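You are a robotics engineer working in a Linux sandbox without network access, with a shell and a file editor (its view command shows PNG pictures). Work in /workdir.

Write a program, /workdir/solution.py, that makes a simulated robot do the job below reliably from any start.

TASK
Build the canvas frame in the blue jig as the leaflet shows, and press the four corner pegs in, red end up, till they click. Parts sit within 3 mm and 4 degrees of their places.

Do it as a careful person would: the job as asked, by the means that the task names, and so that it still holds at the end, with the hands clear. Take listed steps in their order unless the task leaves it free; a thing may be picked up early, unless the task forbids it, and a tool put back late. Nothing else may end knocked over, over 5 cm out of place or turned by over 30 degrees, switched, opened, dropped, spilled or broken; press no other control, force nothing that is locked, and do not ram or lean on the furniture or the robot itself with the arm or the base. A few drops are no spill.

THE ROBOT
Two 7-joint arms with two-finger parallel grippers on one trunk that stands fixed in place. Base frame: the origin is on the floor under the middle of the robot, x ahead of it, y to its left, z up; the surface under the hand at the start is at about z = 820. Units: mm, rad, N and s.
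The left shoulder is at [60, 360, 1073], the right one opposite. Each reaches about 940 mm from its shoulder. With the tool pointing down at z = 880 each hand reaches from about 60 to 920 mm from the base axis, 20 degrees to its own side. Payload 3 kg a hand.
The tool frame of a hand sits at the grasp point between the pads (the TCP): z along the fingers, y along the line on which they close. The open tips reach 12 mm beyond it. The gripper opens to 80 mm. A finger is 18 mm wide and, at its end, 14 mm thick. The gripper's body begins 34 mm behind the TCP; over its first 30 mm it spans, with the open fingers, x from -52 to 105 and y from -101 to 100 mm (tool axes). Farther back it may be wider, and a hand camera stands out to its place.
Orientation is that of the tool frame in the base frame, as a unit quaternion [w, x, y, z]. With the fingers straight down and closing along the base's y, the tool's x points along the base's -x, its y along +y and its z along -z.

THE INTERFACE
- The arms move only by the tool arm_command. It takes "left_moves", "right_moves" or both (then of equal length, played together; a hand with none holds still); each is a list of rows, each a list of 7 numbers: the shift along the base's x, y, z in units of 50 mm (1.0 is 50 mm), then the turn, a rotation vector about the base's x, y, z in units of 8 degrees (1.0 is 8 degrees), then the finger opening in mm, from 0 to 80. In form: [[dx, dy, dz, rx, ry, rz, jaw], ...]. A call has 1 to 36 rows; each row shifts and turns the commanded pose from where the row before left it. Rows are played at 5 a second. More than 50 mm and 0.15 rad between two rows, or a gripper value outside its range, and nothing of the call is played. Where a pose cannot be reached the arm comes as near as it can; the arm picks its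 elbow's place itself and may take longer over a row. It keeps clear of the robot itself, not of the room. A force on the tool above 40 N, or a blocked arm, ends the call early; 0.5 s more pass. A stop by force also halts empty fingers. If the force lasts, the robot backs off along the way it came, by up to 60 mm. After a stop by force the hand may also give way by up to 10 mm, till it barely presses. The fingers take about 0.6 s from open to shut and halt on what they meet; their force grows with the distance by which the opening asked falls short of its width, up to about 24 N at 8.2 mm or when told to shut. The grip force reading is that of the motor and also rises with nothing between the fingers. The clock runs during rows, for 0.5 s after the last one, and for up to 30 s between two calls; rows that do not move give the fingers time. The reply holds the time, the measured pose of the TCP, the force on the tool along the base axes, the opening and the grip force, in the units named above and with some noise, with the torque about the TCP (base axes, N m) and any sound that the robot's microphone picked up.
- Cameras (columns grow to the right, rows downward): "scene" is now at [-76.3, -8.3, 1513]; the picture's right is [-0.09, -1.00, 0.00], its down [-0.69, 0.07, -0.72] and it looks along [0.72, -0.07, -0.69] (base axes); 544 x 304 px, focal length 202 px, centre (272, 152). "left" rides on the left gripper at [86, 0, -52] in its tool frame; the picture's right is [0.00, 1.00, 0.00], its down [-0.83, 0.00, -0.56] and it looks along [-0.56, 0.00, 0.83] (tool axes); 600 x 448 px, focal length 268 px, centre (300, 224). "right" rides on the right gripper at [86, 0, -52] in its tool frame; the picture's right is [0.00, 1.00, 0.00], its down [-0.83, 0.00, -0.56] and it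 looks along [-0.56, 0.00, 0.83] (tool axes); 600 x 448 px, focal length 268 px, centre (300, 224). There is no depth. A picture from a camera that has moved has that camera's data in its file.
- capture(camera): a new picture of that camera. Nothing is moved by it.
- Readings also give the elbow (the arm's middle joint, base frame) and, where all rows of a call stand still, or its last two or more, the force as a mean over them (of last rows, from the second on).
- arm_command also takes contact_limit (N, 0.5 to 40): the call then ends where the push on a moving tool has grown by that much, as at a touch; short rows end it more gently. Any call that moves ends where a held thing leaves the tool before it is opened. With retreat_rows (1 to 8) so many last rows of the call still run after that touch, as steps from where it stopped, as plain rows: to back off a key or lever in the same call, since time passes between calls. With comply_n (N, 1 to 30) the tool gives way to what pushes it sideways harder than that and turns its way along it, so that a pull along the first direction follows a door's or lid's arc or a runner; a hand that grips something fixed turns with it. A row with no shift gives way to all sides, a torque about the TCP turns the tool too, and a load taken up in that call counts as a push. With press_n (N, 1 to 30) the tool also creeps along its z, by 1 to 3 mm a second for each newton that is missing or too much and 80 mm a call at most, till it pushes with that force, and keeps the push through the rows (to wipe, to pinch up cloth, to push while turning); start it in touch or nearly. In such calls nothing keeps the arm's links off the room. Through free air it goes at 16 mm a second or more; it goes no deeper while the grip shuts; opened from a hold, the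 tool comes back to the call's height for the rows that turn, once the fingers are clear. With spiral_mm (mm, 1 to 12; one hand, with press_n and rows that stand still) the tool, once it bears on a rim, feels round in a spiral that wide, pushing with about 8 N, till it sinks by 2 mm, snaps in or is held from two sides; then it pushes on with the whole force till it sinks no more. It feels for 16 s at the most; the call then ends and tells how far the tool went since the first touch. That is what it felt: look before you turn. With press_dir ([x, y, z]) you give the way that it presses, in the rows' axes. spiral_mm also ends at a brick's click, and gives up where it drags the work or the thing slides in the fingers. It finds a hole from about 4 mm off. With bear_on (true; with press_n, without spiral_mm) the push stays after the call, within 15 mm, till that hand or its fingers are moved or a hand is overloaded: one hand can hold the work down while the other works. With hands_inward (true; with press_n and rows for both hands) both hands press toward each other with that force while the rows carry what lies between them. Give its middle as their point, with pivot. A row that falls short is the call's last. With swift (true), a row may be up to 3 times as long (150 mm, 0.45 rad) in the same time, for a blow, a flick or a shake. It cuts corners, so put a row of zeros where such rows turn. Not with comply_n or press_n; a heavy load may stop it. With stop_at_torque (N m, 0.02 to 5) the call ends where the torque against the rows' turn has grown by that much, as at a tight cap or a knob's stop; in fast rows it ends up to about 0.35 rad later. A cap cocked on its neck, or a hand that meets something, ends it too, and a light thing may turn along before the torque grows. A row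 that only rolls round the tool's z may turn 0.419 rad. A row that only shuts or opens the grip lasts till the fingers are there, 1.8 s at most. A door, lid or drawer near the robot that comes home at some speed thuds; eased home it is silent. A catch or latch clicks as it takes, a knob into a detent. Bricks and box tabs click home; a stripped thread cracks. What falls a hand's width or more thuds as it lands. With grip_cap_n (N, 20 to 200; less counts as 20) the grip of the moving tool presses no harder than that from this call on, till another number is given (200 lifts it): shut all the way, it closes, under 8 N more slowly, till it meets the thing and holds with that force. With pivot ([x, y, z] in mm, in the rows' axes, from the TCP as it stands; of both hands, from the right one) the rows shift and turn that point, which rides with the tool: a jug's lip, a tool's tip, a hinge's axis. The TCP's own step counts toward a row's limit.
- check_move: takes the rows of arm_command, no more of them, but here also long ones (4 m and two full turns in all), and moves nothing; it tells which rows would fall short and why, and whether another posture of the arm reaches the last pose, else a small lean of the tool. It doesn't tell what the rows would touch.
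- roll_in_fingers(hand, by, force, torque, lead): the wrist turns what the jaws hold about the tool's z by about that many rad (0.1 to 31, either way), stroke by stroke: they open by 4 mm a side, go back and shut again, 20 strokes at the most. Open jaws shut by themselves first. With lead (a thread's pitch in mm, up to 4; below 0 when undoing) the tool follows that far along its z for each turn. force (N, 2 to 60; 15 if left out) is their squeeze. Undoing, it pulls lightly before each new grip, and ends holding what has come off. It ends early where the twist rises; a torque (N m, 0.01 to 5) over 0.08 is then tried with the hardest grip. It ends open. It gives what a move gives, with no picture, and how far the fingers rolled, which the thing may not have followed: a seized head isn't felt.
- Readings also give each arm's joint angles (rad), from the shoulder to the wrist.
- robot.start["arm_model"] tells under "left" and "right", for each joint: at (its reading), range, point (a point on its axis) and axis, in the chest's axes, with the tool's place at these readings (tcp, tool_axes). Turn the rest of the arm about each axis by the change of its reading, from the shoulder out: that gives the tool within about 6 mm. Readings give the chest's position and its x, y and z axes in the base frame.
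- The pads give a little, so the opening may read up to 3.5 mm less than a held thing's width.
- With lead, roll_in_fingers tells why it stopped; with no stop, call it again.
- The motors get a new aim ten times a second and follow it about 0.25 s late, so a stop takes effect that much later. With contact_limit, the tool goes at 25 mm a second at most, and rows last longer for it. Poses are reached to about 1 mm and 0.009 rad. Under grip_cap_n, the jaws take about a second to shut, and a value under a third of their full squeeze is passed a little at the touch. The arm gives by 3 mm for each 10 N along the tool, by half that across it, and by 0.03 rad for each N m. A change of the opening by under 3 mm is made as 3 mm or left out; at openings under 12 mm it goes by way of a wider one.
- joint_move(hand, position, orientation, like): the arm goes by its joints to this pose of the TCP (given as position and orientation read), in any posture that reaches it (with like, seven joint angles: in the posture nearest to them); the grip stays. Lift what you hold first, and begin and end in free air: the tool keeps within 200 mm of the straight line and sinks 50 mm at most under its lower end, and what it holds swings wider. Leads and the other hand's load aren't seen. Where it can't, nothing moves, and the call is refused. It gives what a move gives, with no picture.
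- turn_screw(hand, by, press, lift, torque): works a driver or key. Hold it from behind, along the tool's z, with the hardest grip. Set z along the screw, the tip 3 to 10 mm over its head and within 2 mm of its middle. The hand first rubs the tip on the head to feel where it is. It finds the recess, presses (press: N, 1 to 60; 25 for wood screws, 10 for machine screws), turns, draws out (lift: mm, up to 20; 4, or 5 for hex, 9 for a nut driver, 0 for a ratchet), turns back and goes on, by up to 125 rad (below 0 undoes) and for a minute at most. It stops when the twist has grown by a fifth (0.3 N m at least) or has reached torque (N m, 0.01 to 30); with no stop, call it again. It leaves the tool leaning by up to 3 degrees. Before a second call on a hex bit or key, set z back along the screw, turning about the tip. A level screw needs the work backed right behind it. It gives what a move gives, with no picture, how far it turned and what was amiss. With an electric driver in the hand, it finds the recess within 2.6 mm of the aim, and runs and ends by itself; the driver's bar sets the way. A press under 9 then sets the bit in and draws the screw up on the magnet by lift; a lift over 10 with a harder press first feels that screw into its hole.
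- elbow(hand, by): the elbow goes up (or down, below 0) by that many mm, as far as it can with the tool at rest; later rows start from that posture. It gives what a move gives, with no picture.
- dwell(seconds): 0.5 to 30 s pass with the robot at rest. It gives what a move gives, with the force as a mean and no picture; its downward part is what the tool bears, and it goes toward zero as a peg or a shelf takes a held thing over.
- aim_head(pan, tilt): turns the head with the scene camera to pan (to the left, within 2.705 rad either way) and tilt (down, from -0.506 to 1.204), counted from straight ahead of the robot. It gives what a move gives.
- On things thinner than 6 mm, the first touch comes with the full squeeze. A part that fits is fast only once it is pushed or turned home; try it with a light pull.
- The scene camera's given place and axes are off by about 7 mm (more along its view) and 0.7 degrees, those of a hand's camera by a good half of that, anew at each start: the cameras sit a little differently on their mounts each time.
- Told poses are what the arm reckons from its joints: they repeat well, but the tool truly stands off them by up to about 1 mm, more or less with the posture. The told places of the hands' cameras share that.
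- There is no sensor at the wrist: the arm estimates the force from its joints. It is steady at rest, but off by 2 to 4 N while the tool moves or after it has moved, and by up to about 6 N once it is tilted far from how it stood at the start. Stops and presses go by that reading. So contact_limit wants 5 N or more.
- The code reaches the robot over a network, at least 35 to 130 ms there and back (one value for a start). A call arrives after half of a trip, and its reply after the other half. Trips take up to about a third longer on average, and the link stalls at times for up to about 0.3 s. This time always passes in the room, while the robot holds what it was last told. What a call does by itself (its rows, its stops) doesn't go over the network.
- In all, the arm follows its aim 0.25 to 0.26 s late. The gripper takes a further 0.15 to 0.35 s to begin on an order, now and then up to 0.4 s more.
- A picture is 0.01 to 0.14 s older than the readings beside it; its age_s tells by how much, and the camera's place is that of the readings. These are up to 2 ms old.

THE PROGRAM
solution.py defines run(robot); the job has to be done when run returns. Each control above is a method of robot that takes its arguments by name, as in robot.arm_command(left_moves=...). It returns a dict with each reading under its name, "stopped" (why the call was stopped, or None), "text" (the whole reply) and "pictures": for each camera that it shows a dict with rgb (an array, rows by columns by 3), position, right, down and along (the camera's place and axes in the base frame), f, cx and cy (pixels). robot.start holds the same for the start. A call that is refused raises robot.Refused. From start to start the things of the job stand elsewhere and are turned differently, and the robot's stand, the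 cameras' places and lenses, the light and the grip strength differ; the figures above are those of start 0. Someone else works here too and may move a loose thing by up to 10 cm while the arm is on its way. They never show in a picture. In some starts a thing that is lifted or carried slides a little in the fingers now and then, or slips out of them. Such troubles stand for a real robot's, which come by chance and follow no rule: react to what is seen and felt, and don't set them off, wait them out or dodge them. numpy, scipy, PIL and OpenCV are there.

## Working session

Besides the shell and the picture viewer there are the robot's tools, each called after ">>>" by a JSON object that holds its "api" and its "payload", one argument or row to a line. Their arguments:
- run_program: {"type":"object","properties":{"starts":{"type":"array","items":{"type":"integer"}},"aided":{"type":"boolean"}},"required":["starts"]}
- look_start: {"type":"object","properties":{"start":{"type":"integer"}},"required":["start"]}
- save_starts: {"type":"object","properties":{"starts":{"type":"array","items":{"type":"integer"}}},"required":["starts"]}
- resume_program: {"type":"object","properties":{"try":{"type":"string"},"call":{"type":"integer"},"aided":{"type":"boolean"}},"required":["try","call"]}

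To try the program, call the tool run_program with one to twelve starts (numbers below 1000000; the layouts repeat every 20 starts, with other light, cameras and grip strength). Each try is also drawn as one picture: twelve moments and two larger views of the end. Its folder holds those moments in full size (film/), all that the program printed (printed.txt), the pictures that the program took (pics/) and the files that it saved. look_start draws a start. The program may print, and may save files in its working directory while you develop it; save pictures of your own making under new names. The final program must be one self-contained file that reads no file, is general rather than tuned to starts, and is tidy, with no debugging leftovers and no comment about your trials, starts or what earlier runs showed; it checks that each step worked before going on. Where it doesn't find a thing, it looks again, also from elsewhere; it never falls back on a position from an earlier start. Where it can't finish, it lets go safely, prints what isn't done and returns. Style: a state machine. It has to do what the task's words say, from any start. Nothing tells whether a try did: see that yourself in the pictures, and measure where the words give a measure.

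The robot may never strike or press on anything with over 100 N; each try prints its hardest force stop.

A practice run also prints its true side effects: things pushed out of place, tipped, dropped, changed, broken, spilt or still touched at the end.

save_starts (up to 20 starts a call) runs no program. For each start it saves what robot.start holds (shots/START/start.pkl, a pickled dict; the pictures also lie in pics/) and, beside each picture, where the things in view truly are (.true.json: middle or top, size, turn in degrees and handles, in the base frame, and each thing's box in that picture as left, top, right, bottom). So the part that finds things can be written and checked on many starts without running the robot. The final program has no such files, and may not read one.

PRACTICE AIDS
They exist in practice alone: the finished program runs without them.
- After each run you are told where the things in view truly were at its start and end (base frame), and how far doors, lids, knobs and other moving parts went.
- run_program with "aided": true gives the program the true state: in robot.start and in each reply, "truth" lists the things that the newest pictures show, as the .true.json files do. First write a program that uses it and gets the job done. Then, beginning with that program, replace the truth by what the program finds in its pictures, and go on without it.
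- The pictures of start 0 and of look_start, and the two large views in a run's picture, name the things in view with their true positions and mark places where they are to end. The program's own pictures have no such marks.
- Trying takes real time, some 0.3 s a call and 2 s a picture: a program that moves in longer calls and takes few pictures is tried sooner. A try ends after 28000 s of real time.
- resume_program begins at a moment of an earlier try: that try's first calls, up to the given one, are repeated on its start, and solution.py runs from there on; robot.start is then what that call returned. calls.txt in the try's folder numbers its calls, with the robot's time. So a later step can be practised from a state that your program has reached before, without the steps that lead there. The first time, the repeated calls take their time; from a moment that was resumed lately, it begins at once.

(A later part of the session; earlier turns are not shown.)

```bash
cd /workdir; cut -c1-200 runs/028_*/out.txt | grep -v "held\|sight"
```

```text
[516] PRESS far left peg l #3 pic0
[521]    call 6 heard: snap
[522]   pressed True peg [ 73.9 104.   15.6] y-0.0 t0.0 | pe[ 74 104  15]y-75t4
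[522] GAUGE far left peg l #7 pic0
[530]   follow True peg [ 75.5 103.7  14.2] y-0.0 t0.0 m0.87 | pe[ 74 104  15]y-75t4
[530]   gauged STRAIGHTEN True [-1.7 -0.   0. ] | pe[ 74 104  15]y-75t4
[530] STRAIGHTEN far left peg l #12 pic2
[537] GAUGE far left peg l #17 pic2
[544]   follow True peg [ 73.9 103.8  13.8] y-0.0 t0.0 m0.86 | pe[ 73 104  15]y-75t1
[544]   gauged CHOOSE True [-0.1 -0.2  0. ] | pe[ 73 104  15]y-75t1
[544] APPROACH near left peg l #22 pic4
[547]   follow True peg [ 80.7 345.    7.6] y-0.0 t0.0 m0.82 | pe[ 80 345   9]y-90t0
[549]   follow True peg [ 81.2 345.1   6.9] y-0.0 t0.0 m0.83 | pe[ 80 345   9]y-90t0
[549] GRASP near left peg l #26 pic6
[554]   grip LIFT [ 0.  0. 13.] up 2 w 12.0 10.8 yaw 0 lean 0
[554] LIFT near left peg l #29 pic6
[556] CARRY near left peg l #31 pic7
[563]   carried peg [-75.9 104.   41.9] y-0.0 t0.1 aside False yaw 0 lean 0
[563] INSERT near left peg l #32 pic7
[568]   lowered [-73.6 104.6  20.3] miss [-0.7 -0.2 -1.8] [-0.2  0.3  0.3] F [-1.9, 0.9, 5.2] | pe[-75 104  22]y-91t1
[568] RELEASE near left peg l #37 pic9
[572]   follow True peg [-73.3 104.8  22.9] y-0.0 t0.0 m0.88 | pe[-75 104  22]y-91t1
[572] GAUGE near left peg l #41 pic10
[577]   follow True peg [-74.6 104.7  20.3] y-0.0 t0.0 m0.88 | pe[-75 104  22]y-91t1
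[577]   gauged PRESS False [ 0.1 -0.3  0. ] | pe[-75 104  22]y-91t1
[577] PRESS near left peg l #45 pic12
[583]    call 48 heard: snap
[584]   pressed True peg [-74.4 104.4  15.2] y-0.0 t0.0 | pe[-74 104  15]y-91t0
[584] GAUGE near left peg l #49 pic12
[591]   follow True peg [-73.9 104.4  13.4] y-0.0 t0.0 m0.88 | pe[-74 104  15]y-91t0
[591]   gauged CHOOSE True [-0.3  0.1  0. ] | pe[-74 104  15]y-91t0
[591] INSPECT  l #54 pic14
[593]   follow True peg [ -73.8 -104.9   13. ] y-0.0 t0.0 m0.89 | pe[ -74 -104   15]y-90t1
[593]   follow True peg [-74.2 104.6  14.1] y-0.0 t0.0 m0.89 | pe[-74 104  15]y-91t0
[595]   follow True peg [  74.5 -104.6   14. ] y-0.0 t0.0 m0.86 | pe[  74 -104   15]y-90t0
[595]   follow True peg [ 73.8 104.   13.9] y-0.0 t0.0 m0.89 | pe[ 73 104  15]y-75t1
[595]   END lo[-74   0  10]y-90t0 sh[  0 104  10]y0t0 lo[74  0 10]y-90t0 sh[   0 -104   10]y0t0 cr[ 0  0 10]y0t0 pe[ 73 104  15]y-75t1 pe[  74 -104   15]y-90t0
[595] FINISH  l #58 pic16
[600] PRINT The frame is built and pegged.
[600] WALL 02:02:56 180 cpu 3 {'capture': 18, 'arm_command': 160}
```

```bash
cd /workdir; ls; cat dev/mk.sh; wc -l src/*.py; cat src/f_job.py
```

```text
__pycache__
dev
pics
runs
shots
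solution.py
src
src_v1
src_v2
src_v3
start0
view
#!/bin/bash
cd /workdir
if [ "$1" = final ]; then cat src/*.py > solution.py; else cat src/*.py dev/debug.py dev/debug2.py "$@" > solution.py; fi
python3 -m py_compile solution.py && (python3 -m pyflakes solution.py 2>/dev/null | grep -v redefinition | head)
  256 src/a_geometry.py
  283 src/b_vision.py
  106 src/c_arm.py
  340 src/d_scene.py
  231 src/e_grips.py
  489 src/f_job.py
 1705 total


# ----------------------------------------------------------- state machine

SURFACE = 820.0     # roughly the height of the table
TRAVEL = 53.0       # the lowest point of an empty hand on its way, above the jig's floor
HOVER = {LONG: 17.0, BRACE: 12.5, SHORT: 12.5, PEG: 15.0}   # a part above its seat, just clear
MAX_TRIES = 20      # steps for one slot
MAX_REGRIPS = 2     # how often a part is put back because its place in the fingers is unclear
MAX_NUDGES = 4      # how often a peg is straightened
PLUMB = 1.0         # how far a peg's top may stand off the axis of its hole


class State(Enum):
    FIND_JIG = auto()
    CALIBRATE = auto()
    CHOOSE = auto()
    SEARCH = auto()
    APPROACH = auto()
    SHOVE = auto()
    GRASP = auto()
    LIFT = auto()
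    CARRY = auto()
    REFIND_FRAME = auto()
    INSERT = auto()
    SET_DOWN = auto()
    RELEASE = auto()
    GAUGE = auto()
    STRAIGHTEN = auto()
    PRESS = auto()
    RECOVER = auto()
    INSPECT = auto()
    FINISH = auto()
    END = auto()


class Dropped(Exception):
    """The part has left the fingers."""


class FrameMoved(Exception):
    """The jig, or a bar in it, is not where it was."""


class Stuck(Exception):
    """The job can't go on."""


class Job:
    """Each state is the method of its name, which returns the next state."""

    def __init__(self, robot):
        self.robot = robot
        self.arms = [Arm(robot, "left"), Arm(robot, "right")]
        self.scene = Scene()
        self.slot = None        # the slot that is being filled
        self.part = None        # the part for it,
        self.grip = None        # how that is taken,
        self.held = None        # its pose in the tool's axes while it is held,
        self.origin = None      # where it was taken from,
        self.aside = None       # and where it is put down if it can't go straight in
        self.push = None        # the shove that has to come first
        self.lean = None        # the way from a peg's top to the axis of its hole
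        self.barred = []        # tool poses at which the fingers met something
        self.hint = None        # where a missing part was last
        self.inspected = False

    def run(self):
        state = State.FIND_JIG
        while state is not State.END:
            try:
                state = getattr(self, state.name.lower())()
            except Dropped:
                state = State.RECOVER
            except FrameMoved:
                state = State.REFIND_FRAME
            except (Stuck, self.robot.Refused) as reason:
                print(f"Stopping: {reason}.")
                state = State.END if state is State.FINISH else State.FINISH
        undone = [slot.name for slot in self.scene.slots if not slot.done]
        print(f"Not done: {', '.join(undone)}." if undone else "The frame is built and pegged.")

    # Moving about

    @property
    def arm(self):
        """The arm at work; the other one rests."""
        return self.arms[0]

    def use(self, arm):
        """Makes an arm the one at work, and sends the other to rest."""
        if arm is not self.arm:
            self.park()
            self.arms.reverse()

    def park(self):
        if self.scene.jig:
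            self.travel(self.arm.rest, over=2 * TRAVEL)
        else:
            self.arm.move(self.arm.rest)

    def travel(self, goal, opening=None, over=TRAVEL):
        """Takes the empty hand to a pose, over everything on the board."""
        arm, way = self.arm, []
        if np.linalg.norm((goal.t - arm.tool.t)[:2]) > 15 or arm.tool.angle_to(goal) > 20:
            for pose in route(self.scene, arm, arm.tool, goal):
                lowest = pose(hand_points(0))[:, 2].min()
                way.append(pose.shifted(max(self.scene.floor + over - lowest, 0) * UP))
        if opening is not None and opening != arm.opening:
            if way and way[0].t[2] > arm.tool.t[2] + 10:
                arm.move(way.pop(0))
            arm.opening = float(opening)
        return arm.move(*way, goal)

    def look_from(self, spot, height, yaw=0.0, pitch=0.0):
        """Takes a picture from above a spot, or from as near it as the hand may go."""
        arm, board = self.arm, self.scene.board.pose
        x, y, _ = board.local(spot)
        place = board((min(x, 40.0), y, height))
        place[:2] -= unit((place - arm.shoulder)[:2]) * max(arm.stretch(place) - REACH + 25, 0)
        self.travel(Pose(place, board.R @ turn(z=yaw * arm.outward) @ turn(y=pitch) @ DOWN), 80)
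        return arm.look()

    def survey(self, *stations):
        """Takes pictures from several stations, and checks the frame by them."""
        views = [self.look_from(*station) for station in stations]
        if not all([self.scene.register(view) for view in views]):
            self.scene.refind_frame(views[-1])
        return views

    def scan(self, spot, thorough):
        self.use(min(self.arms, key=lambda arm: arm.stretch(spot) - 60 * (arm is self.arm)))
        self.scene.take_stock(self.survey((spot, 150, -35), (spot, 150)), spot, thorough)

    def stroke_peg(self, shifts, force):
        """Takes the tips of the shut fingers through shifts from the top of the slot's peg.

        Gives the height to which that would have pushed the peg, and whether it clicked.
        """
        arm, lever = self.arm, PEG.half[2] + TIP
        top = Pose(self.slot.part.pose.t + lever * UP, self.scene.board.pose.R @ DOWN)
        self.travel(top.shifted(20 * UP), 0)
        arm.move(top.shifted(6 * UP))
        top = arm.tool.at_height(top.t[2])
        arm.play([top.shifted(shift) for shift in shifts], 15.0, contact_limit=force)
        height, clicked = arm.tool.t[2] - lever, "snap" in arm.reading["text"]
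        arm.move(arm.tool.at_height(top.t[2] + 8))
        return height, clicked

    # Working with a part in the fingers

    def holding(self):
        lost = "left the tool" in (self.arm.reading["stopped"] or "")
        return self.held is not None and not lost and self.arm.width > 0.6 * self.grip.width

    def held_pose(self):
        """Where the part in the fingers is, if it is still there."""
        if not self.holding():
            raise Dropped
        self.part.pose = self.arm.tool @ self.held
        return self.part.pose

    def bring(self, *tools, **options):
        """Moves the hand with the part in it."""
        self.arm.move(*tools, **options)
        return self.held_pose()

    def lower(self, pose, force):
        """Lowers the part toward a pose till it touches."""
        self.arm.feel(pose @ self.held.inverse(), force)
        return self.held_pose()

    def see_held(self, view):
        """Finds how the part lies in the fingers now; False if the picture doesn't tell."""
        tool, held, shape = view.tool, self.held, self.part.shape
        slide = np.maximum(4 * np.abs(tool.R[2]), (0.7, 0.4, 2.0))
        doubt = np.array([slide, (1.0, 0.8 if shape.round else 2.5, 0.7)]) @ np.abs(held.R)
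        for limits in ((0, 0, 6, 0, 3, 0), (9, 0, 9, 0, 9, 0)):
            slides = offspring(tool, twists_within(limits, (3, 1, 3, 1, 4.5, 1)))
            poses = [Pose(t, R) @ held for t, R in zip(*slides)]
            merit, seen = fits(shape, poses, [view], doubt.ravel(), tool @ held, judge=support)[0]
            if merit >= VERY_SURE:
                break
        if merit >= SURE:
            self.held = tool.inverse() @ seen.pose
        self.part.pose = tool @ self.held
        return merit >= SURE

    def sight(self):
        """Looks at the held part and the frame; gives its goal as the arm reckons places."""
        view = self.arm.look()
        self.see_held(view)
        reckoned = view.pose
        if not self.scene.register(view):
            raise FrameMoved
        goal = placing(self.scene, self.part.shape, self.scene.aim(self.slot), self.grip)
        return reckoned @ view.pose.inverse() @ goal

    def align(self):
        """Brings the held part squarely over its slot; gives its pose when seated there."""
        for _ in range(4):
            goal = self.sight()
            above = goal.shifted(HOVER[self.part.shape] * UP)
            misses = above(self.part.shape.cloud) - self.part.points()
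            if (np.abs(misses).max(0) < (0.8, 0.8, 2.0)).all():
                break
            self.bring(above @ self.held.inverse(), speed=25, contact_limit=10)
        self.bring(above.shifted(-1.5 * UP) @ self.held.inverse(), speed=25, contact_limit=10)
        return goal

    def count_try(self):
        self.slot.tries += 1
        if self.slot.tries > MAX_TRIES:
            raise Stuck(f"the {self.slot.name} would not go in")

    def lose_sight_of(self, part):
        self.hint = part.pose.t
        self.scene.forget(part)
        return State.SEARCH

    # States

    def find_jig(self):
        if self.scene.find_jig([arm.look() for arm in self.arms], SURFACE):
            return State.CALIBRATE
        for arm, (x, y) in product(self.arms[::-1], ((520, 150), (420, 300), (620, 100))):
            self.use(arm)
            arm.move(Pose((x, y * arm.outward, SURFACE + 350), DOWN))
            if self.scene.find_jig([arm.look()], SURFACE):
                return State.CALIBRATE
        raise Stuck("the jig was not found")

    def calibrate(self):
        """Looks at the jig from several sides with each hand, then at the parts on its side."""
        scene, earlier = self.scene, []
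        stations = [(-25, 135, 0, 0), (-25, 135, 45, 0), (-25, 135, -60, 0),
                    (10, 140, 0, 25), (0, 55, 0, 0)]   # x, height, yaw and pitch
        for arm in self.arms[::-1]:
            self.use(arm)
            for offset in (0, 12, -12):
                views = [self.look_from(scene.jig.pose((x + offset, offset, 0)), *rest)
                         for x, *rest in stations]
                if scene.calibrate(views, earlier):
                    break
            else:
                raise Stuck(f"the {arm.side} camera's pictures don't fit the jig")
            earlier += views
            arm.mount = Body(None, arm.mount.pose)
            self.scan(scene.board.pose((-15, 265 * arm.outward, 0)), False)
        return State.CHOOSE

    def choose(self):
        """Takes up the first step of the leaflet that is not done."""
        scene = self.scene
        for slot in scene.slots:
            seated = (part for part in scene.loose() if scene.sits_in(slot, part))
            slot.part = slot.part or next(seated, None)
            slot.done = slot.done or bool(slot.part) and not slot.shape.round
        self.slot = slot = next((slot for slot in scene.slots if not slot.done), None)
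        if not slot:
            return State.FINISH if self.inspected else State.INSPECT
        self.count_try()
        if slot.part:
            return State.GAUGE
        parts = [part for part in scene.loose() if part.shape is slot.shape]
        if not parts:
            return State.SEARCH
        self.part = min(parts, key=lambda part: np.linalg.norm(part.pose.t - scene.jig.pose.t))
        return State.APPROACH

    def search(self):
        """Looks for what is missing: where it was last, then all over the board."""
        scene, hint, self.hint = self.scene, self.hint, None
        spots = list(scene.board.pose(grid((-15, -130), (0, 150, -150, 290, -290), (0,))))
        if hint is not None:
            spots = [hint] + sorted(spots, key=lambda spot: np.linalg.norm(spot - hint))
        for spot in spots:
            self.scan(spot, True)
            if not scene.missing():
                break
        if not any(part.shape is self.slot.shape for part in scene.loose()):
            raise Stuck(f"no {self.slot.shape.name} was found")
        return State.CHOOSE

    def approach(self):
        """Comes down over the part, looking at it again and again."""
        scene, part, views = self.scene, self.part, []
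        goal = scene.aim(self.slot)
        self.push = choose_topple(scene, self.arms, part, part.pose)
        if self.push:
            return State.SHOVE
        for height in (75, 30, 30, 30):
            choice = choose_grip(scene, self.arms, part, goal, self.barred)
            if not choice:
                self.push, self.barred = choose_drag(scene, self.arms, part, goal), []
                return State.SHOVE if self.push else self.lose_sight_of(part)
            arm, self.grip = choice
            self.use(arm)
            before = self.grip.tool_at(part.pose)
            self.travel(before.shifted(height * UP), self.grip.opening)
            views = views[-1:] + [arm.look()]
            if not scene.follow(part, views):
                break
            tool = self.grip.tool_at(part.pose)
            if (len(views) > 1 and np.linalg.norm((tool.t - before.t)) < 2.5
                    and has_room(scene, part, part.pose, tool, self.grip.opening)):
                return State.GRASP
        return self.lose_sight_of(part)

    def shove(self):
        """Topples or drags something with the shut fingers."""
        push, arm = self.push, self.push.arm
        self.use(arm)
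        self.travel(push.tool.shifted(25 * UP), 0)
        arm.feel(push.tool.shifted(-3 * UP), 6)
        arm.play([arm.tool.shifted(shift) for shift in push.shifts], 12)
        arm.move(arm.tool.shifted(30 * UP), speed=50)
        self.scene.forget(push.thing)
        return self.lose_sight_of(self.part)

    def grasp(self):
        arm, grip, part = self.arm, self.grip, self.part
        tool = grip.tool_at(part.pose)
        arm.move(tool.shifted(20 * UP))
        arm.feel(tool, 10)
        if arm.tool.t[2] < tool.t[2] + 2.5:
            arm.set_opening(0)
            if -3.5 < arm.width - grip.width < 7:
                pitch = tool.twist_to(part.pose @ grip.hold)[4]
                self.held = Pose(R=turn(y=pitch)) @ grip.hold.inverse()
                return State.LIFT
            arm.set_opening(grip.opening)
        self.barred.append(tool)
        return self.lose_sight_of(part)

    def lift(self):
        """Lifts the part, and checks by sight how it is held."""
        arm, grip = self.arm, self.grip
        self.origin = self.aside = self.held_pose()
        self.bring(arm.tool.shifted(22 * UP), speed=50)
        if not self.see_held(arm.look()) and grip.final and self.slot.regrips < MAX_REGRIPS:
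            self.slot.regrips += 1
            return State.SET_DOWN
        grip.hold = self.held.inverse()
        grip.final = grip.final and arm.width < grip.width + 1
        return State.CARRY

    def carry(self):
        """Takes the part, low and slowly, to its slot or to a place where it is regripped."""
        scene, arm, grip, part = self.scene, self.arm, self.grip, self.part
        goal, self.aside = scene.aim(self.slot), None
        if not (grip.final and can_place(scene, arm, part, goal, grip)):
            place = resting_place(scene, self.arms, arm, part, grip, goal) or self.origin
            goal = self.aside = placing(scene, part.shape, place, grip)
        way = route(scene, arm, arm.tool, placing(scene, part.shape, goal, grip) @ grip.hold)
        if part.shape in (BRACE, SHORT) and len(way) > 2:
            way = askew(scene, arm, way, part)
        shares = np.linspace(0, 1, 12)
        path = [arm.blend(a, b, share) for a, b in zip(way, way[1:]) for share in shares]
        load = np.vstack([self.held(part.shape.cloud), hand_points(arm.width)])
        points = np.vstack([pose.at_height(0)(load) for pose in path])
        for height in arm.tool.t[2] + np.arange(0, 100, 4):
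            if scene.gaps(points + height * UP, part).min() > 9:
                break
        self.bring(*[pose.at_height(height) for pose in way], speed=60 if part.shape.round else 100)
        return State.INSERT if self.aside is None else State.SET_DOWN

    def refind_frame(self):
        """Takes the part higher, to see where the frame is now."""
        self.count_try()
        self.bring(self.arm.tool.at_height(self.scene.floor + 130), speed=80)
        self.scene.refind_frame(self.arm.look())
        if all(slot.done for slot in self.scene.slots[:self.scene.slots.index(self.slot)]):
            return State.CARRY
        raise Stuck("the frame has come apart")

    def insert(self):
        """Lowers the part into its slot, feeling round for that if it bears on a rim."""
        arm, shape = self.arm, self.part.shape
        for _ in range(4):
            goal = self.align()
            depth = goal.t[2] + (4.5 if shape.round else 2.0)
            if self.lower(goal.shifted(-3 * UP), 8).t[2] > depth:
                arm.play(press_n=9, spiral_mm=3, press_dir=[0, 0, -1])
            if self.held_pose().t[2] <= depth:
                break
            seen = self.see_held(arm.look())
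            if self.part.pose.t[2] <= depth or shape.round and not seen:
                break
            self.bring(goal.shifted((HOVER[shape] + 2) * UP) @ self.held.inverse(), speed=50)
        else:
            self.aside = goal
            return State.SET_DOWN
        if shape is LONG:
            outward = self.scene.jig.pose.R[:, 0] * np.sign(self.slot.pose.t[0])
            arm.play([arm.tool.shifted(1.5 * outward)], 10)
        return State.RELEASE

    def set_down(self):
        """Puts the part down outside its slot."""
        self.see_held(self.arm.look())
        for _ in range(2):
            if self.lower(self.aside.shifted(-2.5 * UP), 8).t[2] < self.aside.t[2] + 1.5:
                break
        return State.RELEASE

    def release(self):
        """Lets go, and looks at where the part has come to lie."""
        scene, arm, part = self.scene, self.arm, self.part
        part.pose, self.held, self.barred = arm.tool @ self.held, None, []
        arm.set_opening(self.grip.release)
        arm.move(arm.tool.shifted(45 * UP))
        view = arm.look()
        scene.register(view)
        scene.settle(part)
        doubt = (1, 1, 4, 3, 3, 1) if part.shape.round else (2, 2, 2, 3, 3, 2)
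        return State.CHOOSE if scene.follow(part, [view], doubt) else self.lose_sight_of(part)

    def gauge(self):
        """Looks from two sides at how a peg stands in its hole, before and after it is pressed."""
        scene, slot, peg = self.scene, self.slot, self.slot.part
        if self.arm.stretch(peg.pose.t) > REACH:
            self.use(self.arms[1])
        beside = peg.pose.t + 60 * self.arm.outward * scene.board.pose.R[:, 1]
        views = self.survey((beside, 80, -35), (peg.pose.t, 80))
        if not all(s.part for s in scene.slots[:scene.slots.index(slot) + 1]):
            return State.CHOOSE
        seen = scene.follow(peg, views, (2, 2, 3, 3, 3, 1))
        if not scene.sits_in(slot, peg):
            return self.lose_sight_of(peg)
        self.lean = (scene.aim(slot).t - peg.pose.t) * (1, 1, 0) * seen
        if np.linalg.norm(self.lean) > PLUMB:
            if slot.nudges < MAX_NUDGES:
                return State.STRAIGHTEN
            print(f"The {slot.name} still leans a little.")
        slot.done = slot.pressed
        return State.CHOOSE if slot.done else State.PRESS

    def straighten(self):
        """Draws a peg upright by its top. One that is home takes more force and a longer stroke."""
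        self.slot.nudges += 1
        depth, stroke = (5, 2.5) if self.slot.pressed else (0.5, 1)
        self.stroke_peg([-depth * UP, stroke * self.lean - depth * UP], 30)
        return State.GAUGE

    def press(self):
        """Presses a peg home, till it clicks or is felt to stand as low as one that has."""
        slot, peg = self.slot, self.slot.part
        home = self.scene.aim(slot).shifted(-PROUD * UP)
        for force, lean in ((22, self.lean), (32, np.zeros(3))):
            travel = peg.pose.t[2] - home.t[2] + 9
            height, clicked = self.stroke_peg([np.zeros(3), lean - UP, lean - travel * UP], force)
            peg.pose = home.at_height(max(height, home.t[2]))
            if clicked:
                break
        slot.pressed = clicked or abs(height - home.t[2]) < PROUD / 2
        return State.CHOOSE if slot.pressed else self.lose_sight_of(peg)

    def recover(self):
        """Waits for a part that has slipped out to come to rest."""
        self.part.pose, self.held = self.arm.tool @ self.held, None
        self.arm.wait(1.0)
        self.arm.move(self.arm.tool.shifted(40 * UP))
        return self.lose_sight_of(self.part)

    def inspect(self):
        """Looks the finished frame over; a peg that isn't seen to be home is pressed again."""
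        scene, self.inspected = self.scene, True
        for x in (-40, 40):
            views = self.survey((scene.jig.pose((x, 0, 0)), 120))
            for slot in scene.slots:
                if slot.shape.round and slot.part and slot.pose.t[0] * x > 0:
                    seen = scene.follow(slot.part, views, (0.5, 0.5, 3, 1, 1, 1))
                    slot.done = slot.pressed = seen and scene.misfit(slot, slot.part)[0][2] < 3
        return State.CHOOSE

    def finish(self):
        """Lets go of anything held, and takes the hands away."""
        if self.holding():
            self.arm.feel(self.arm.tool.shifted(-150 * UP), 6)
            self.arm.set_opening(self.grip.release)
        self.park()
        self.arms.reverse()
        self.park()
        return State.END


def run(robot):
    Job(robot).run()
```

```bash
cd /workdir; dev/mk.sh; tail -5 solution.py; cat dev/brief.sh; cat dev/debug.py | head -120
```

```text
    job = Job(_Spy(robot)); _JOB.append(job)
    try: job.run()
    except Exception:
        import traceback; note(traceback.format_exc()); raise
    finally: _save()
#!/bin/bash
# the unusual events of a run
for d in "$@"; do echo "== $d"; grep -E "CHAOS|RECOVER|discover True|nothing more True \['|follow False|held False|shoved|SET_DOWN|REFIND|refound|PRINT|WALL|Traceback|Error|pressed False|grip (SEARCH|LIFT.*(up [01]|lean ([2-9]|1[0-9])))|passed its limit|END|Refused|thud|calib False" $d/out.txt | cut -c1-${W:-170}; done


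# ======== development only
import pickle, time as _time
np.set_printoptions(suppress=True, linewidth=200, precision=1)
_OUT = open('out.txt', 'w'); _LOG = []; _NOW = {'t': 0, 'truth': []}
def note(*a): _OUT.write(f"[{_NOW['t']:.0f}] " + ' '.join(map(str, a)) + '\n'); _OUT.flush()
_WALL = {}; _T0 = _time.time()
class _Spy:
    def __init__(s, robot): s.r = robot; s.start = robot.start; s.Refused = robot.Refused; s.n = 0
    def __getattr__(s, name):
        def call(**kw):
            t0 = _time.time(); r = getattr(s.r, name)(**kw); s.n += 1; _WALL[name] = _WALL.get(name, 0) + _time.time() - t0
            _NOW['t'] = r.get('time', _NOW['t']); _NOW['truth'] = r.get('truth', _NOW['truth']); _NOW['n'] = s.n
            if name == 'capture': _NOW['pic'] = r['pictures'][kw['camera']]
            else:
                extra = [l[:70] for l in r['text'].split('\n') if not l.startswith(('left', 'right', 'chest', 'time', 'head pan', 'stops so far', 'stopped: the force on the tool changed', 'force, mean'))]
                extra = [l for l in extra if 'changed by as m' not in l]
                if extra: note('   call', s.n, *extra)
            return r
        return call
_look = Arm.look
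def _spy_look(self):
    v = _look(self); v.index = len(_LOG)
    _LOG.append(dict(hand=self.side, pic=_NOW['pic'], tool=(v.tool.t, v.tool.R), opening=v.opening, truth=_NOW['truth'], t=_NOW['t'], call=_NOW['n'], tag=_NOW.get('state', ''), mount=(self.mount.pose.t, self.mount.pose.R)))
    return v
Arm.look = _spy_look
def _save(): note('WALL', _time.strftime('%H:%M:%S', _time.gmtime(_T0)), round(_time.time() - _T0), 'cpu', round(_time.process_time()), {k: round(v) for k, v in _WALL.items()}); pickle.dump(_LOG, open('log.pkl', 'wb'))
```

>>> {"api": "run_program", "payload": {
  "starts": [40,41,42,43,44,45],
  "aided": true
}}

```text
start 40: the program ran to its end; ended at 429 s after 267 calls; force stops 1, the hardest at 40 N; side effects: none; picture: runs/029_start40/film.png
truly, at the start (base frame, mm): squaring jig middle [621.0, -50.0, 855.0], turned -90.0 degrees; long frame bar middle [543.0, 218.0, 855.0], turned -90.0 degrees; short frame bar middle [621.0, -240.0, 855.0], turned 0.0 degrees; long frame bar middle [618.0, 218.0, 855.0], turned -90.0 degrees; short frame bar middle [621.0, -390.0, 855.0], turned 0.0 degrees; cross brace middle [621.0, -315.0, 855.0], turned 0.0 degrees; corner peg middle [701.0, 295.0, 860.0], turned -90.0 degrees; corner peg middle [701.0, 243.0, 860.0], turned -90.0 degrees; corner peg middle [701.0, 191.0, 860.0], turned -90.0 degrees; corner peg middle [701.0, 139.0, 860.0], turned -90.0 degrees; tube cap middle [634.0, 371.0, 841.0], turned 91.0 degrees; tube cap middle [586.0, 371.0, 841.0], turned 91.0 degrees; muller middle [773.0, 335.0, 872.0], turned -90.0 degrees; tube cap middle [538.0, 371.0, 841.0], turned 91.0 degrees; sponge middle [573.0, -525.0, 838.0]; glaze cup middle [843.0, 245.0,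 863.0], turned -90.0 degrees
truly, at the end (base frame, mm): squaring jig middle [621.0, -50.0, 855.0], turned -90.0 degrees; long frame bar middle [547.0, -50.0, 861.0], turned -90.0 degrees; short frame bar middle [621.0, 54.0, 861.0], turned 0.0 degrees; long frame bar middle [695.0, -50.0, 861.0], turned -90.0 degrees; short frame bar middle [621.0, -154.0, 861.0], turned 0.0 degrees; cross brace middle [620.0, -51.0, 861.0], turned 0.0 degrees; corner peg middle [695.0, 53.0, 866.0], turned -88.0 degrees; corner peg middle [547.0, -155.0, 866.0], turned -90.0 degrees; corner peg middle [695.0, -154.0, 866.0], turned -90.0 degrees; paint tube middle [538.0, 442.0, 831.0], turned 91.0 degrees; sponge middle [573.0, -525.0, 838.0]; paint tube middle [586.0, 442.0, 831.0], turned 91.0 degrees; paint tube middle [634.0, 442.0, 831.0], turned 91.0 degrees; paint rag middle [571.0, -648.0, 821.0], its own corners [[503.0, -574.0, 821.0], [499.0, -712.0, 821.0], [637.0, -720.0, 821.0], [640.0, -582.0, 821.0]], 100% lying open; paint dish middle [713.0, 575.0, 830.0], turned -90.0 degrees; muller middle [773.0, 335.0, 872.0], turned -90.0 degrees
truly, parts that move: studio bench spare tubes drawer slides from 0 (shut) to 523 (open) mm: 0 at the start, 0 to 0 on the way, 0 at the end; hair dryer power switch turns from 0 (shut) to 50 (open) degrees: -0 at the start, -0 to -0 on the way, -0 at the end; medium bottle pump slides from 0 (shut) to 14 (open) mm: -0 at the start, -0 to -0 on the way, -0 at the end; brush washer start button slides from 0 (shut) to 4 (open) mm: -0 at the start, -0 to -0 on the way, -0 at the end
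The frame is built and pegged.

start 41: the program ran to its end; ended at 450 s after 293 calls; force stops 0; side effects: none; picture: runs/029_start41/film.png
truly, at the start (base frame, mm): squaring jig middle [571.0, -50.0, 855.0], turned -90.0 degrees; long frame bar middle [493.0, 218.0, 855.0], turned -90.0 degrees; short frame bar middle [571.0, -240.0, 855.0], turned 0.0 degrees; long frame bar middle [568.0, 218.0, 855.0], turned -90.0 degrees; short frame bar middle [571.0, -390.0, 855.0], turned 0.0 degrees; cross brace middle [571.0, -315.0, 855.0], turned 0.0 degrees; corner peg middle [651.0, 295.0, 860.0], turned -90.0 degrees; corner peg middle [651.0, 243.0, 860.0], turned -90.0 degrees; corner peg middle [651.0, 191.0, 860.0], turned -90.0 degrees; corner peg middle [651.0, 139.0, 860.0], turned -90.0 degrees; muller middle [723.0, 335.0, 872.0], turned -90.0 degrees; frame parts board middle [571.0, -50.0, 837.0], turned -90.0 degrees; filbert brush middle [898.0, 203.0, 964.0], turned 126.0 degrees; tube cap middle [584.0, 371.0, 841.0], turned 91.0 degrees; glaze cup middle [793.0, 245.0, 863.0], turned -90.0 degrees; tube cap middle [536.0, 371.0, 841.0], turned 91.0 degrees
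truly, at the end (base frame, mm): squaring jig middle [571.0, -50.0, 855.0], turned -90.0 degrees; long frame bar middle [497.0, -50.0, 861.0], turned -90.0 degrees; short frame bar middle [571.0, 54.0, 861.0], turned 0.0 degrees; long frame bar middle [645.0, -50.0, 861.0], turned -90.0 degrees; short frame bar middle [571.0, -154.0, 861.0], turned 0.0 degrees; cross brace middle [571.0, -50.0, 861.0], turned 0.0 degrees; corner peg middle [497.0, 53.0, 866.0], turned -90.0 degrees; corner peg middle [645.0, 54.0, 866.0], turned -90.0 degrees; corner peg middle [645.0, -154.0, 866.0], turned -90.0 degrees; paint tube middle [488.0, 442.0, 831.0], turned 91.0 degrees; tube cap middle [488.0, 371.0, 841.0], turned 91.0 degrees; sponge middle [523.0, -525.0, 838.0]; paint tube middle [536.0, 442.0, 831.0], turned 91.0 degrees; tube cap middle [536.0, 371.0, 841.0], turned 91.0 degrees; paint tube middle [584.0, 442.0, 831.0], turned 91.0 degrees; tube cap middle [584.0, 371.0, 841.0], turned 91.0 degrees
truly, parts that move: hair dryer power switch turns from 0 (shut) to 50 (open) degrees: -0 at the start, -0 to -0 on the way, -0 at the end; studio bench spare tubes drawer slides from 0 (shut) to 523 (open) mm: 0 at the start, 0 to 0 on the way, 0 at the end
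The frame is built and pegged.

start 42: the program ran to its end; ended at 436 s after 280 calls; force stops 0; side effects: none; picture: runs/029_start42/film.png
truly, at the start (base frame, mm): squaring jig middle [621.0, 50.0, 855.0], turned -90.0 degrees; long frame bar middle [543.0, 318.0, 855.0], turned -90.0 degrees; short frame bar middle [621.0, -140.0, 855.0], turned 0.0 degrees; long frame bar middle [618.0, 318.0, 855.0], turned -90.0 degrees; short frame bar middle [621.0, -290.0, 855.0], turned 0.0 degrees; cross brace middle [621.0, -215.0, 855.0], turned 0.0 degrees; corner peg middle [701.0, 395.0, 860.0], turned -90.0 degrees; corner peg middle [701.0, 343.0, 860.0], turned -90.0 degrees; corner peg middle [701.0, 291.0, 860.0], turned -90.0 degrees; corner peg middle [701.0, 239.0, 860.0], turned -90.0 degrees; canvas frame leaflet middle [848.0, -89.0, 963.0], turned -87.0 degrees; frame parts board middle [621.0, 50.0, 837.0], turned -90.0 degrees; tube cap middle [586.0, 471.0, 841.0], turned 91.0 degrees; tube cap middle [634.0, 471.0, 841.0], turned 91.0 degrees; tube cap middle [538.0, 471.0, 841.0], turned 91.0 degrees; sponge middle [573.0, -425.0, 838.0]
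truly, at the end (base frame, mm): squaring jig middle [621.0, 50.0, 855.0], turned -90.0 degrees; long frame bar middle [547.0, 50.0, 861.0], turned -90.0 degrees; short frame bar middle [621.0, 154.0, 861.0], turned 0.0 degrees; long frame bar middle [695.0, 50.0, 861.0], turned -90.0 degrees; short frame bar middle [621.0, -54.0, 861.0], turned 0.0 degrees; cross brace middle [621.0, 50.0, 861.0], turned -1.0 degrees; corner peg middle [695.0, 154.0, 866.0], turned -90.0 degrees; corner peg middle [547.0, -54.0, 866.0], turned -90.0 degrees; corner peg middle [695.0, -55.0, 866.0], turned -90.0 degrees; tube cap middle [538.0, 471.0, 841.0], turned 91.0 degrees; paint tube middle [538.0, 542.0, 831.0], turned 91.0 degrees; sponge middle [573.0, -425.0, 838.0]; tube cap middle [586.0, 471.0, 841.0], turned 91.0 degrees; paint tube middle [586.0, 542.0, 831.0], turned 91.0 degrees; paint rag middle [571.0, -548.0, 821.0], its own corners [[503.0, -474.0, 821.0], [499.0, -612.0, 821.0], [637.0, -620.0, 821.0], [640.0, -482.0, 821.0]], 100% lying open; tube cap middle [634.0, 471.0, 841.0], turned 91.0 degrees
truly, parts that move: studio bench spare tubes drawer slides from 0 (shut) to 523 (open) mm: 0 at the start, 0 to 0 on the way, 0 at the end; hair dryer power switch turns from 0 (shut) to 50 (open) degrees: -0 at the start, -0 to -0 on the way, -0 at the end
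The frame is built and pegged.

start 43: the program ran to its end; ended at 455 s after 273 calls; force stops 0; side effects: none; picture: runs/029_start43/film.png
truly, at the start (base frame, mm): squaring jig middle [571.0, -100.0, 855.0], turned -90.0 degrees; long frame bar middle [493.0, 168.0, 855.0], turned -90.0 degrees; short frame bar middle [571.0, -290.0, 855.0], turned 0.0 degrees; long frame bar middle [568.0, 168.0, 855.0], turned -90.0 degrees; short frame bar middle [571.0, -440.0, 855.0], turned 0.0 degrees; cross brace middle [571.0, -365.0, 855.0], turned 0.0 degrees; corner peg middle [651.0, 245.0, 860.0], turned -90.0 degrees; corner peg middle [651.0, 193.0, 860.0], turned -90.0 degrees; corner peg middle [651.0, 141.0, 860.0], turned -90.0 degrees; corner peg middle [651.0, 89.0, 860.0], turned -90.0 degrees; rinsing jar middle [793.0, 85.0, 870.0], turned -90.0 degrees; filbert brush middle [898.0, 153.0, 964.0], turned 126.0 degrees; glaze cup middle [793.0, 195.0, 863.0], turned -90.0 degrees; round brush middle [888.0, 115.0, 934.0], turned -162.0 degrees; muller middle [723.0, 285.0, 872.0], turned -90.0 degrees; frame parts board middle [571.0, -100.0, 837.0], turned -90.0 degrees
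truly, at the end (base frame, mm): squaring jig middle [571.0, -100.0, 855.0], turned -90.0 degrees; long frame bar middle [497.0, -100.0, 861.0], turned -90.0 degrees; short frame bar middle [570.0, 4.0, 861.0], turned 0.0 degrees; long frame bar middle [645.0, -100.0, 861.0], turned -90.0 degrees; short frame bar middle [571.0, -204.0, 861.0], turned 0.0 degrees; cross brace middle [571.0, -100.0, 861.0], turned 0.0 degrees; corner peg middle [645.0, 4.0, 866.0], turned -90.0 degrees; corner peg middle [497.0, -204.0, 866.0], turned -90.0 degrees; corner peg middle [645.0, -204.0, 866.0], turned -90.0 degrees; paint tube middle [488.0, 392.0, 831.0], turned 91.0 degrees; sponge middle [523.0, -575.0, 838.0]; paint tube middle [536.0, 392.0, 831.0], turned 91.0 degrees; tube cap middle [488.0, 321.0, 841.0], turned 91.0 degrees; tube cap middle [536.0, 321.0, 841.0], turned 91.0 degrees; paint tube middle [584.0, 392.0, 831.0], turned 91.0 degrees; tube cap middle [584.0, 321.0, 841.0], turned 91.0 degrees
truly, parts that move: hair dryer power switch turns from 0 (shut) to 50 (open) degrees: -0 at the start, -0 to -0 on the way, -0 at the end; studio bench spare tubes drawer slides from 0 (shut) to 523 (open) mm: 0 at the start, 0 to 0 on the way, 0 at the end
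The frame is built and pegged.

start 44: the program ran to its end; ended at 484 s after 291 calls; force stops 0; side effects: none; picture: runs/029_start44/film.png
truly, at the start (base frame, mm): squaring jig middle [571.0, -100.0, 855.0], turned -90.0 degrees; long frame bar middle [493.0, 168.0, 855.0], turned -90.0 degrees; short frame bar middle [571.0, -290.0, 855.0], turned 0.0 degrees; long frame bar middle [568.0, 168.0, 855.0], turned -90.0 degrees; short frame bar middle [571.0, -440.0, 855.0], turned 0.0 degrees; cross brace middle [571.0, -365.0, 855.0], turned 0.0 degrees; corner peg middle [651.0, 245.0, 860.0], turned -90.0 degrees; corner peg middle [651.0, 193.0, 860.0], turned -90.0 degrees; corner peg middle [651.0, 141.0, 860.0], turned -90.0 degrees; corner peg middle [651.0, 89.0, 860.0], turned -90.0 degrees; canvas frame leaflet middle [772.0, -256.0, 963.0], turned -89.0 degrees; filbert brush middle [898.0, 153.0, 964.0], turned 126.0 degrees; round brush middle [888.0, 115.0, 934.0], turned -162.0 degrees; glaze cup middle [793.0, 195.0, 863.0], turned -90.0 degrees; rinsing jar middle [793.0, 85.0, 870.0], turned -90.0 degrees; muller middle [723.0, 285.0, 872.0], turned -90.0 degrees
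truly, at the end (base frame, mm): squaring jig middle [571.0, -100.0, 855.0], turned -90.0 degrees; long frame bar middle [497.0, -100.0, 861.0], turned -90.0 degrees; short frame bar middle [571.0, 4.0, 861.0], turned 0.0 degrees; long frame bar middle [645.0, -100.0, 861.0], turned -90.0 degrees; short frame bar middle [571.0, -204.0, 861.0], turned 0.0 degrees; cross brace middle [571.0, -100.0, 861.0], turned 0.0 degrees; corner peg middle [645.0, 4.0, 866.0], turned -90.0 degrees; corner peg middle [497.0, -204.0, 866.0], turned -90.0 degrees; corner peg middle [645.0, -204.0, 866.0], turned -90.0 degrees; paint tube middle [488.0, 392.0, 831.0], turned 91.0 degrees; sponge middle [523.0, -575.0, 838.0]; paint tube middle [536.0, 392.0, 831.0], turned 91.0 degrees; tube cap middle [488.0, 321.0, 841.0], turned 91.0 degrees; tube cap middle [536.0, 321.0, 841.0], turned 91.0 degrees; paint tube middle [584.0, 392.0, 831.0], turned 91.0 degrees; paint rag middle [521.0, -698.0, 821.0], its own corners [[453.0, -624.0, 821.0], [449.0, -762.0, 821.0], [587.0, -770.0, 821.0], [590.0, -632.0, 821.0]], 100% lying open
truly, parts that move: hair dryer power switch turns from 0 (shut) to 50 (open) degrees: -0 at the start, -0 to -0 on the way, -0 at the end
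The frame is built and pegged.

start 45: the program ran to its end; ended at 504 s after 328 calls; force stops 0; side effects: none; picture: runs/029_start45/film.png
truly, at the start (base frame, mm): squaring jig middle [621.0, -150.0, 855.0], turned -90.0 degrees; long frame bar middle [543.0, 118.0, 855.0], turned -90.0 degrees; short frame bar middle [621.0, -340.0, 855.0], turned 0.0 degrees; long frame bar middle [618.0, 118.0, 855.0], turned -90.0 degrees; short frame bar middle [621.0, -490.0, 855.0], turned 0.0 degrees; cross brace middle [621.0, -415.0, 855.0], turned 0.0 degrees; corner peg middle [701.0, 195.0, 860.0], turned -90.0 degrees; corner peg middle [701.0, 143.0, 860.0], turned -90.0 degrees; corner peg middle [701.0, 91.0, 860.0], turned -90.0 degrees; corner peg middle [701.0, 39.0, 860.0], turned -90.0 degrees; filbert brush middle [948.0, 103.0, 964.0], turned 126.0 degrees; muller middle [773.0, 235.0, 872.0], turned -90.0 degrees; glaze cup middle [843.0, 145.0, 863.0], turned -90.0 degrees; tube cap middle [634.0, 271.0, 841.0], turned 91.0 degrees; medium bottle pump middle [960.0, 235.0, 983.0], slid to -0.0 (shut 0.0, open 14.0); round brush middle [938.0, 65.0, 934.0], turned -162.0 degrees
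truly, at the end (base frame, mm): squaring jig middle [621.0, -150.0, 855.0], turned -90.0 degrees; long frame bar middle [547.0, -150.0, 861.0], turned -90.0 degrees; short frame bar middle [622.0, -46.0, 861.0], turned 0.0 degrees; long frame bar middle [695.0, -150.0, 861.0], turned -90.0 degrees; short frame bar middle [621.0, -254.0, 861.0], turned 0.0 degrees; cross brace middle [621.0, -150.0, 861.0], turned 0.0 degrees; corner peg middle [548.0, -46.0, 866.0], turned -90.0 degrees; corner peg middle [696.0, -46.0, 866.0], turned -168.0 degrees; corner peg middle [547.0, -254.0, 866.0], turned -90.0 degrees; corner peg middle [695.0, -254.0, 866.0], turned -91.0 degrees; paint tube middle [538.0, 342.0, 831.0], turned 91.0 degrees; paint tube middle [586.0, 342.0, 831.0], turned 91.0 degrees; sponge middle [573.0, -625.0, 838.0]; paint tube middle [634.0, 342.0, 831.0], turned 91.0 degrees; paint rag middle [571.0, -748.0, 821.0], its own corners [[503.0, -674.0, 821.0], [499.0, -812.0, 821.0], [637.0, -820.0, 821.0], [640.0, -682.0, 821.0]], 100% lying open; settled magenta bottle middle [793.0, 603.0, 885.0], turned -87.0 degrees
truly, parts that move: medium bottle pump slides from 0 (shut) to 14 (open) mm: -0 at the start, -0 to -0 on the way, -0 at the end; studio bench spare tubes drawer slides from 0 (shut) to 523 (open) mm: 0 at the start, 0 to 0 on the way, 0 at the end; hair dryer power switch turns from 0 (shut) to 50 (open) degrees: -0 at the start, -0 to -0 on the way, -0 at the end; studio bench pastels drawer slides from 0 (shut) to 523 (open) mm: 0 at the start, 0 to 0 on the way, 0 at the end; brush washer start button slides from 0 (shut) to 4 (open) mm: -0 at the start, -0 to -0 on the way, -0 at the end
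The frame is built and pegged.
```

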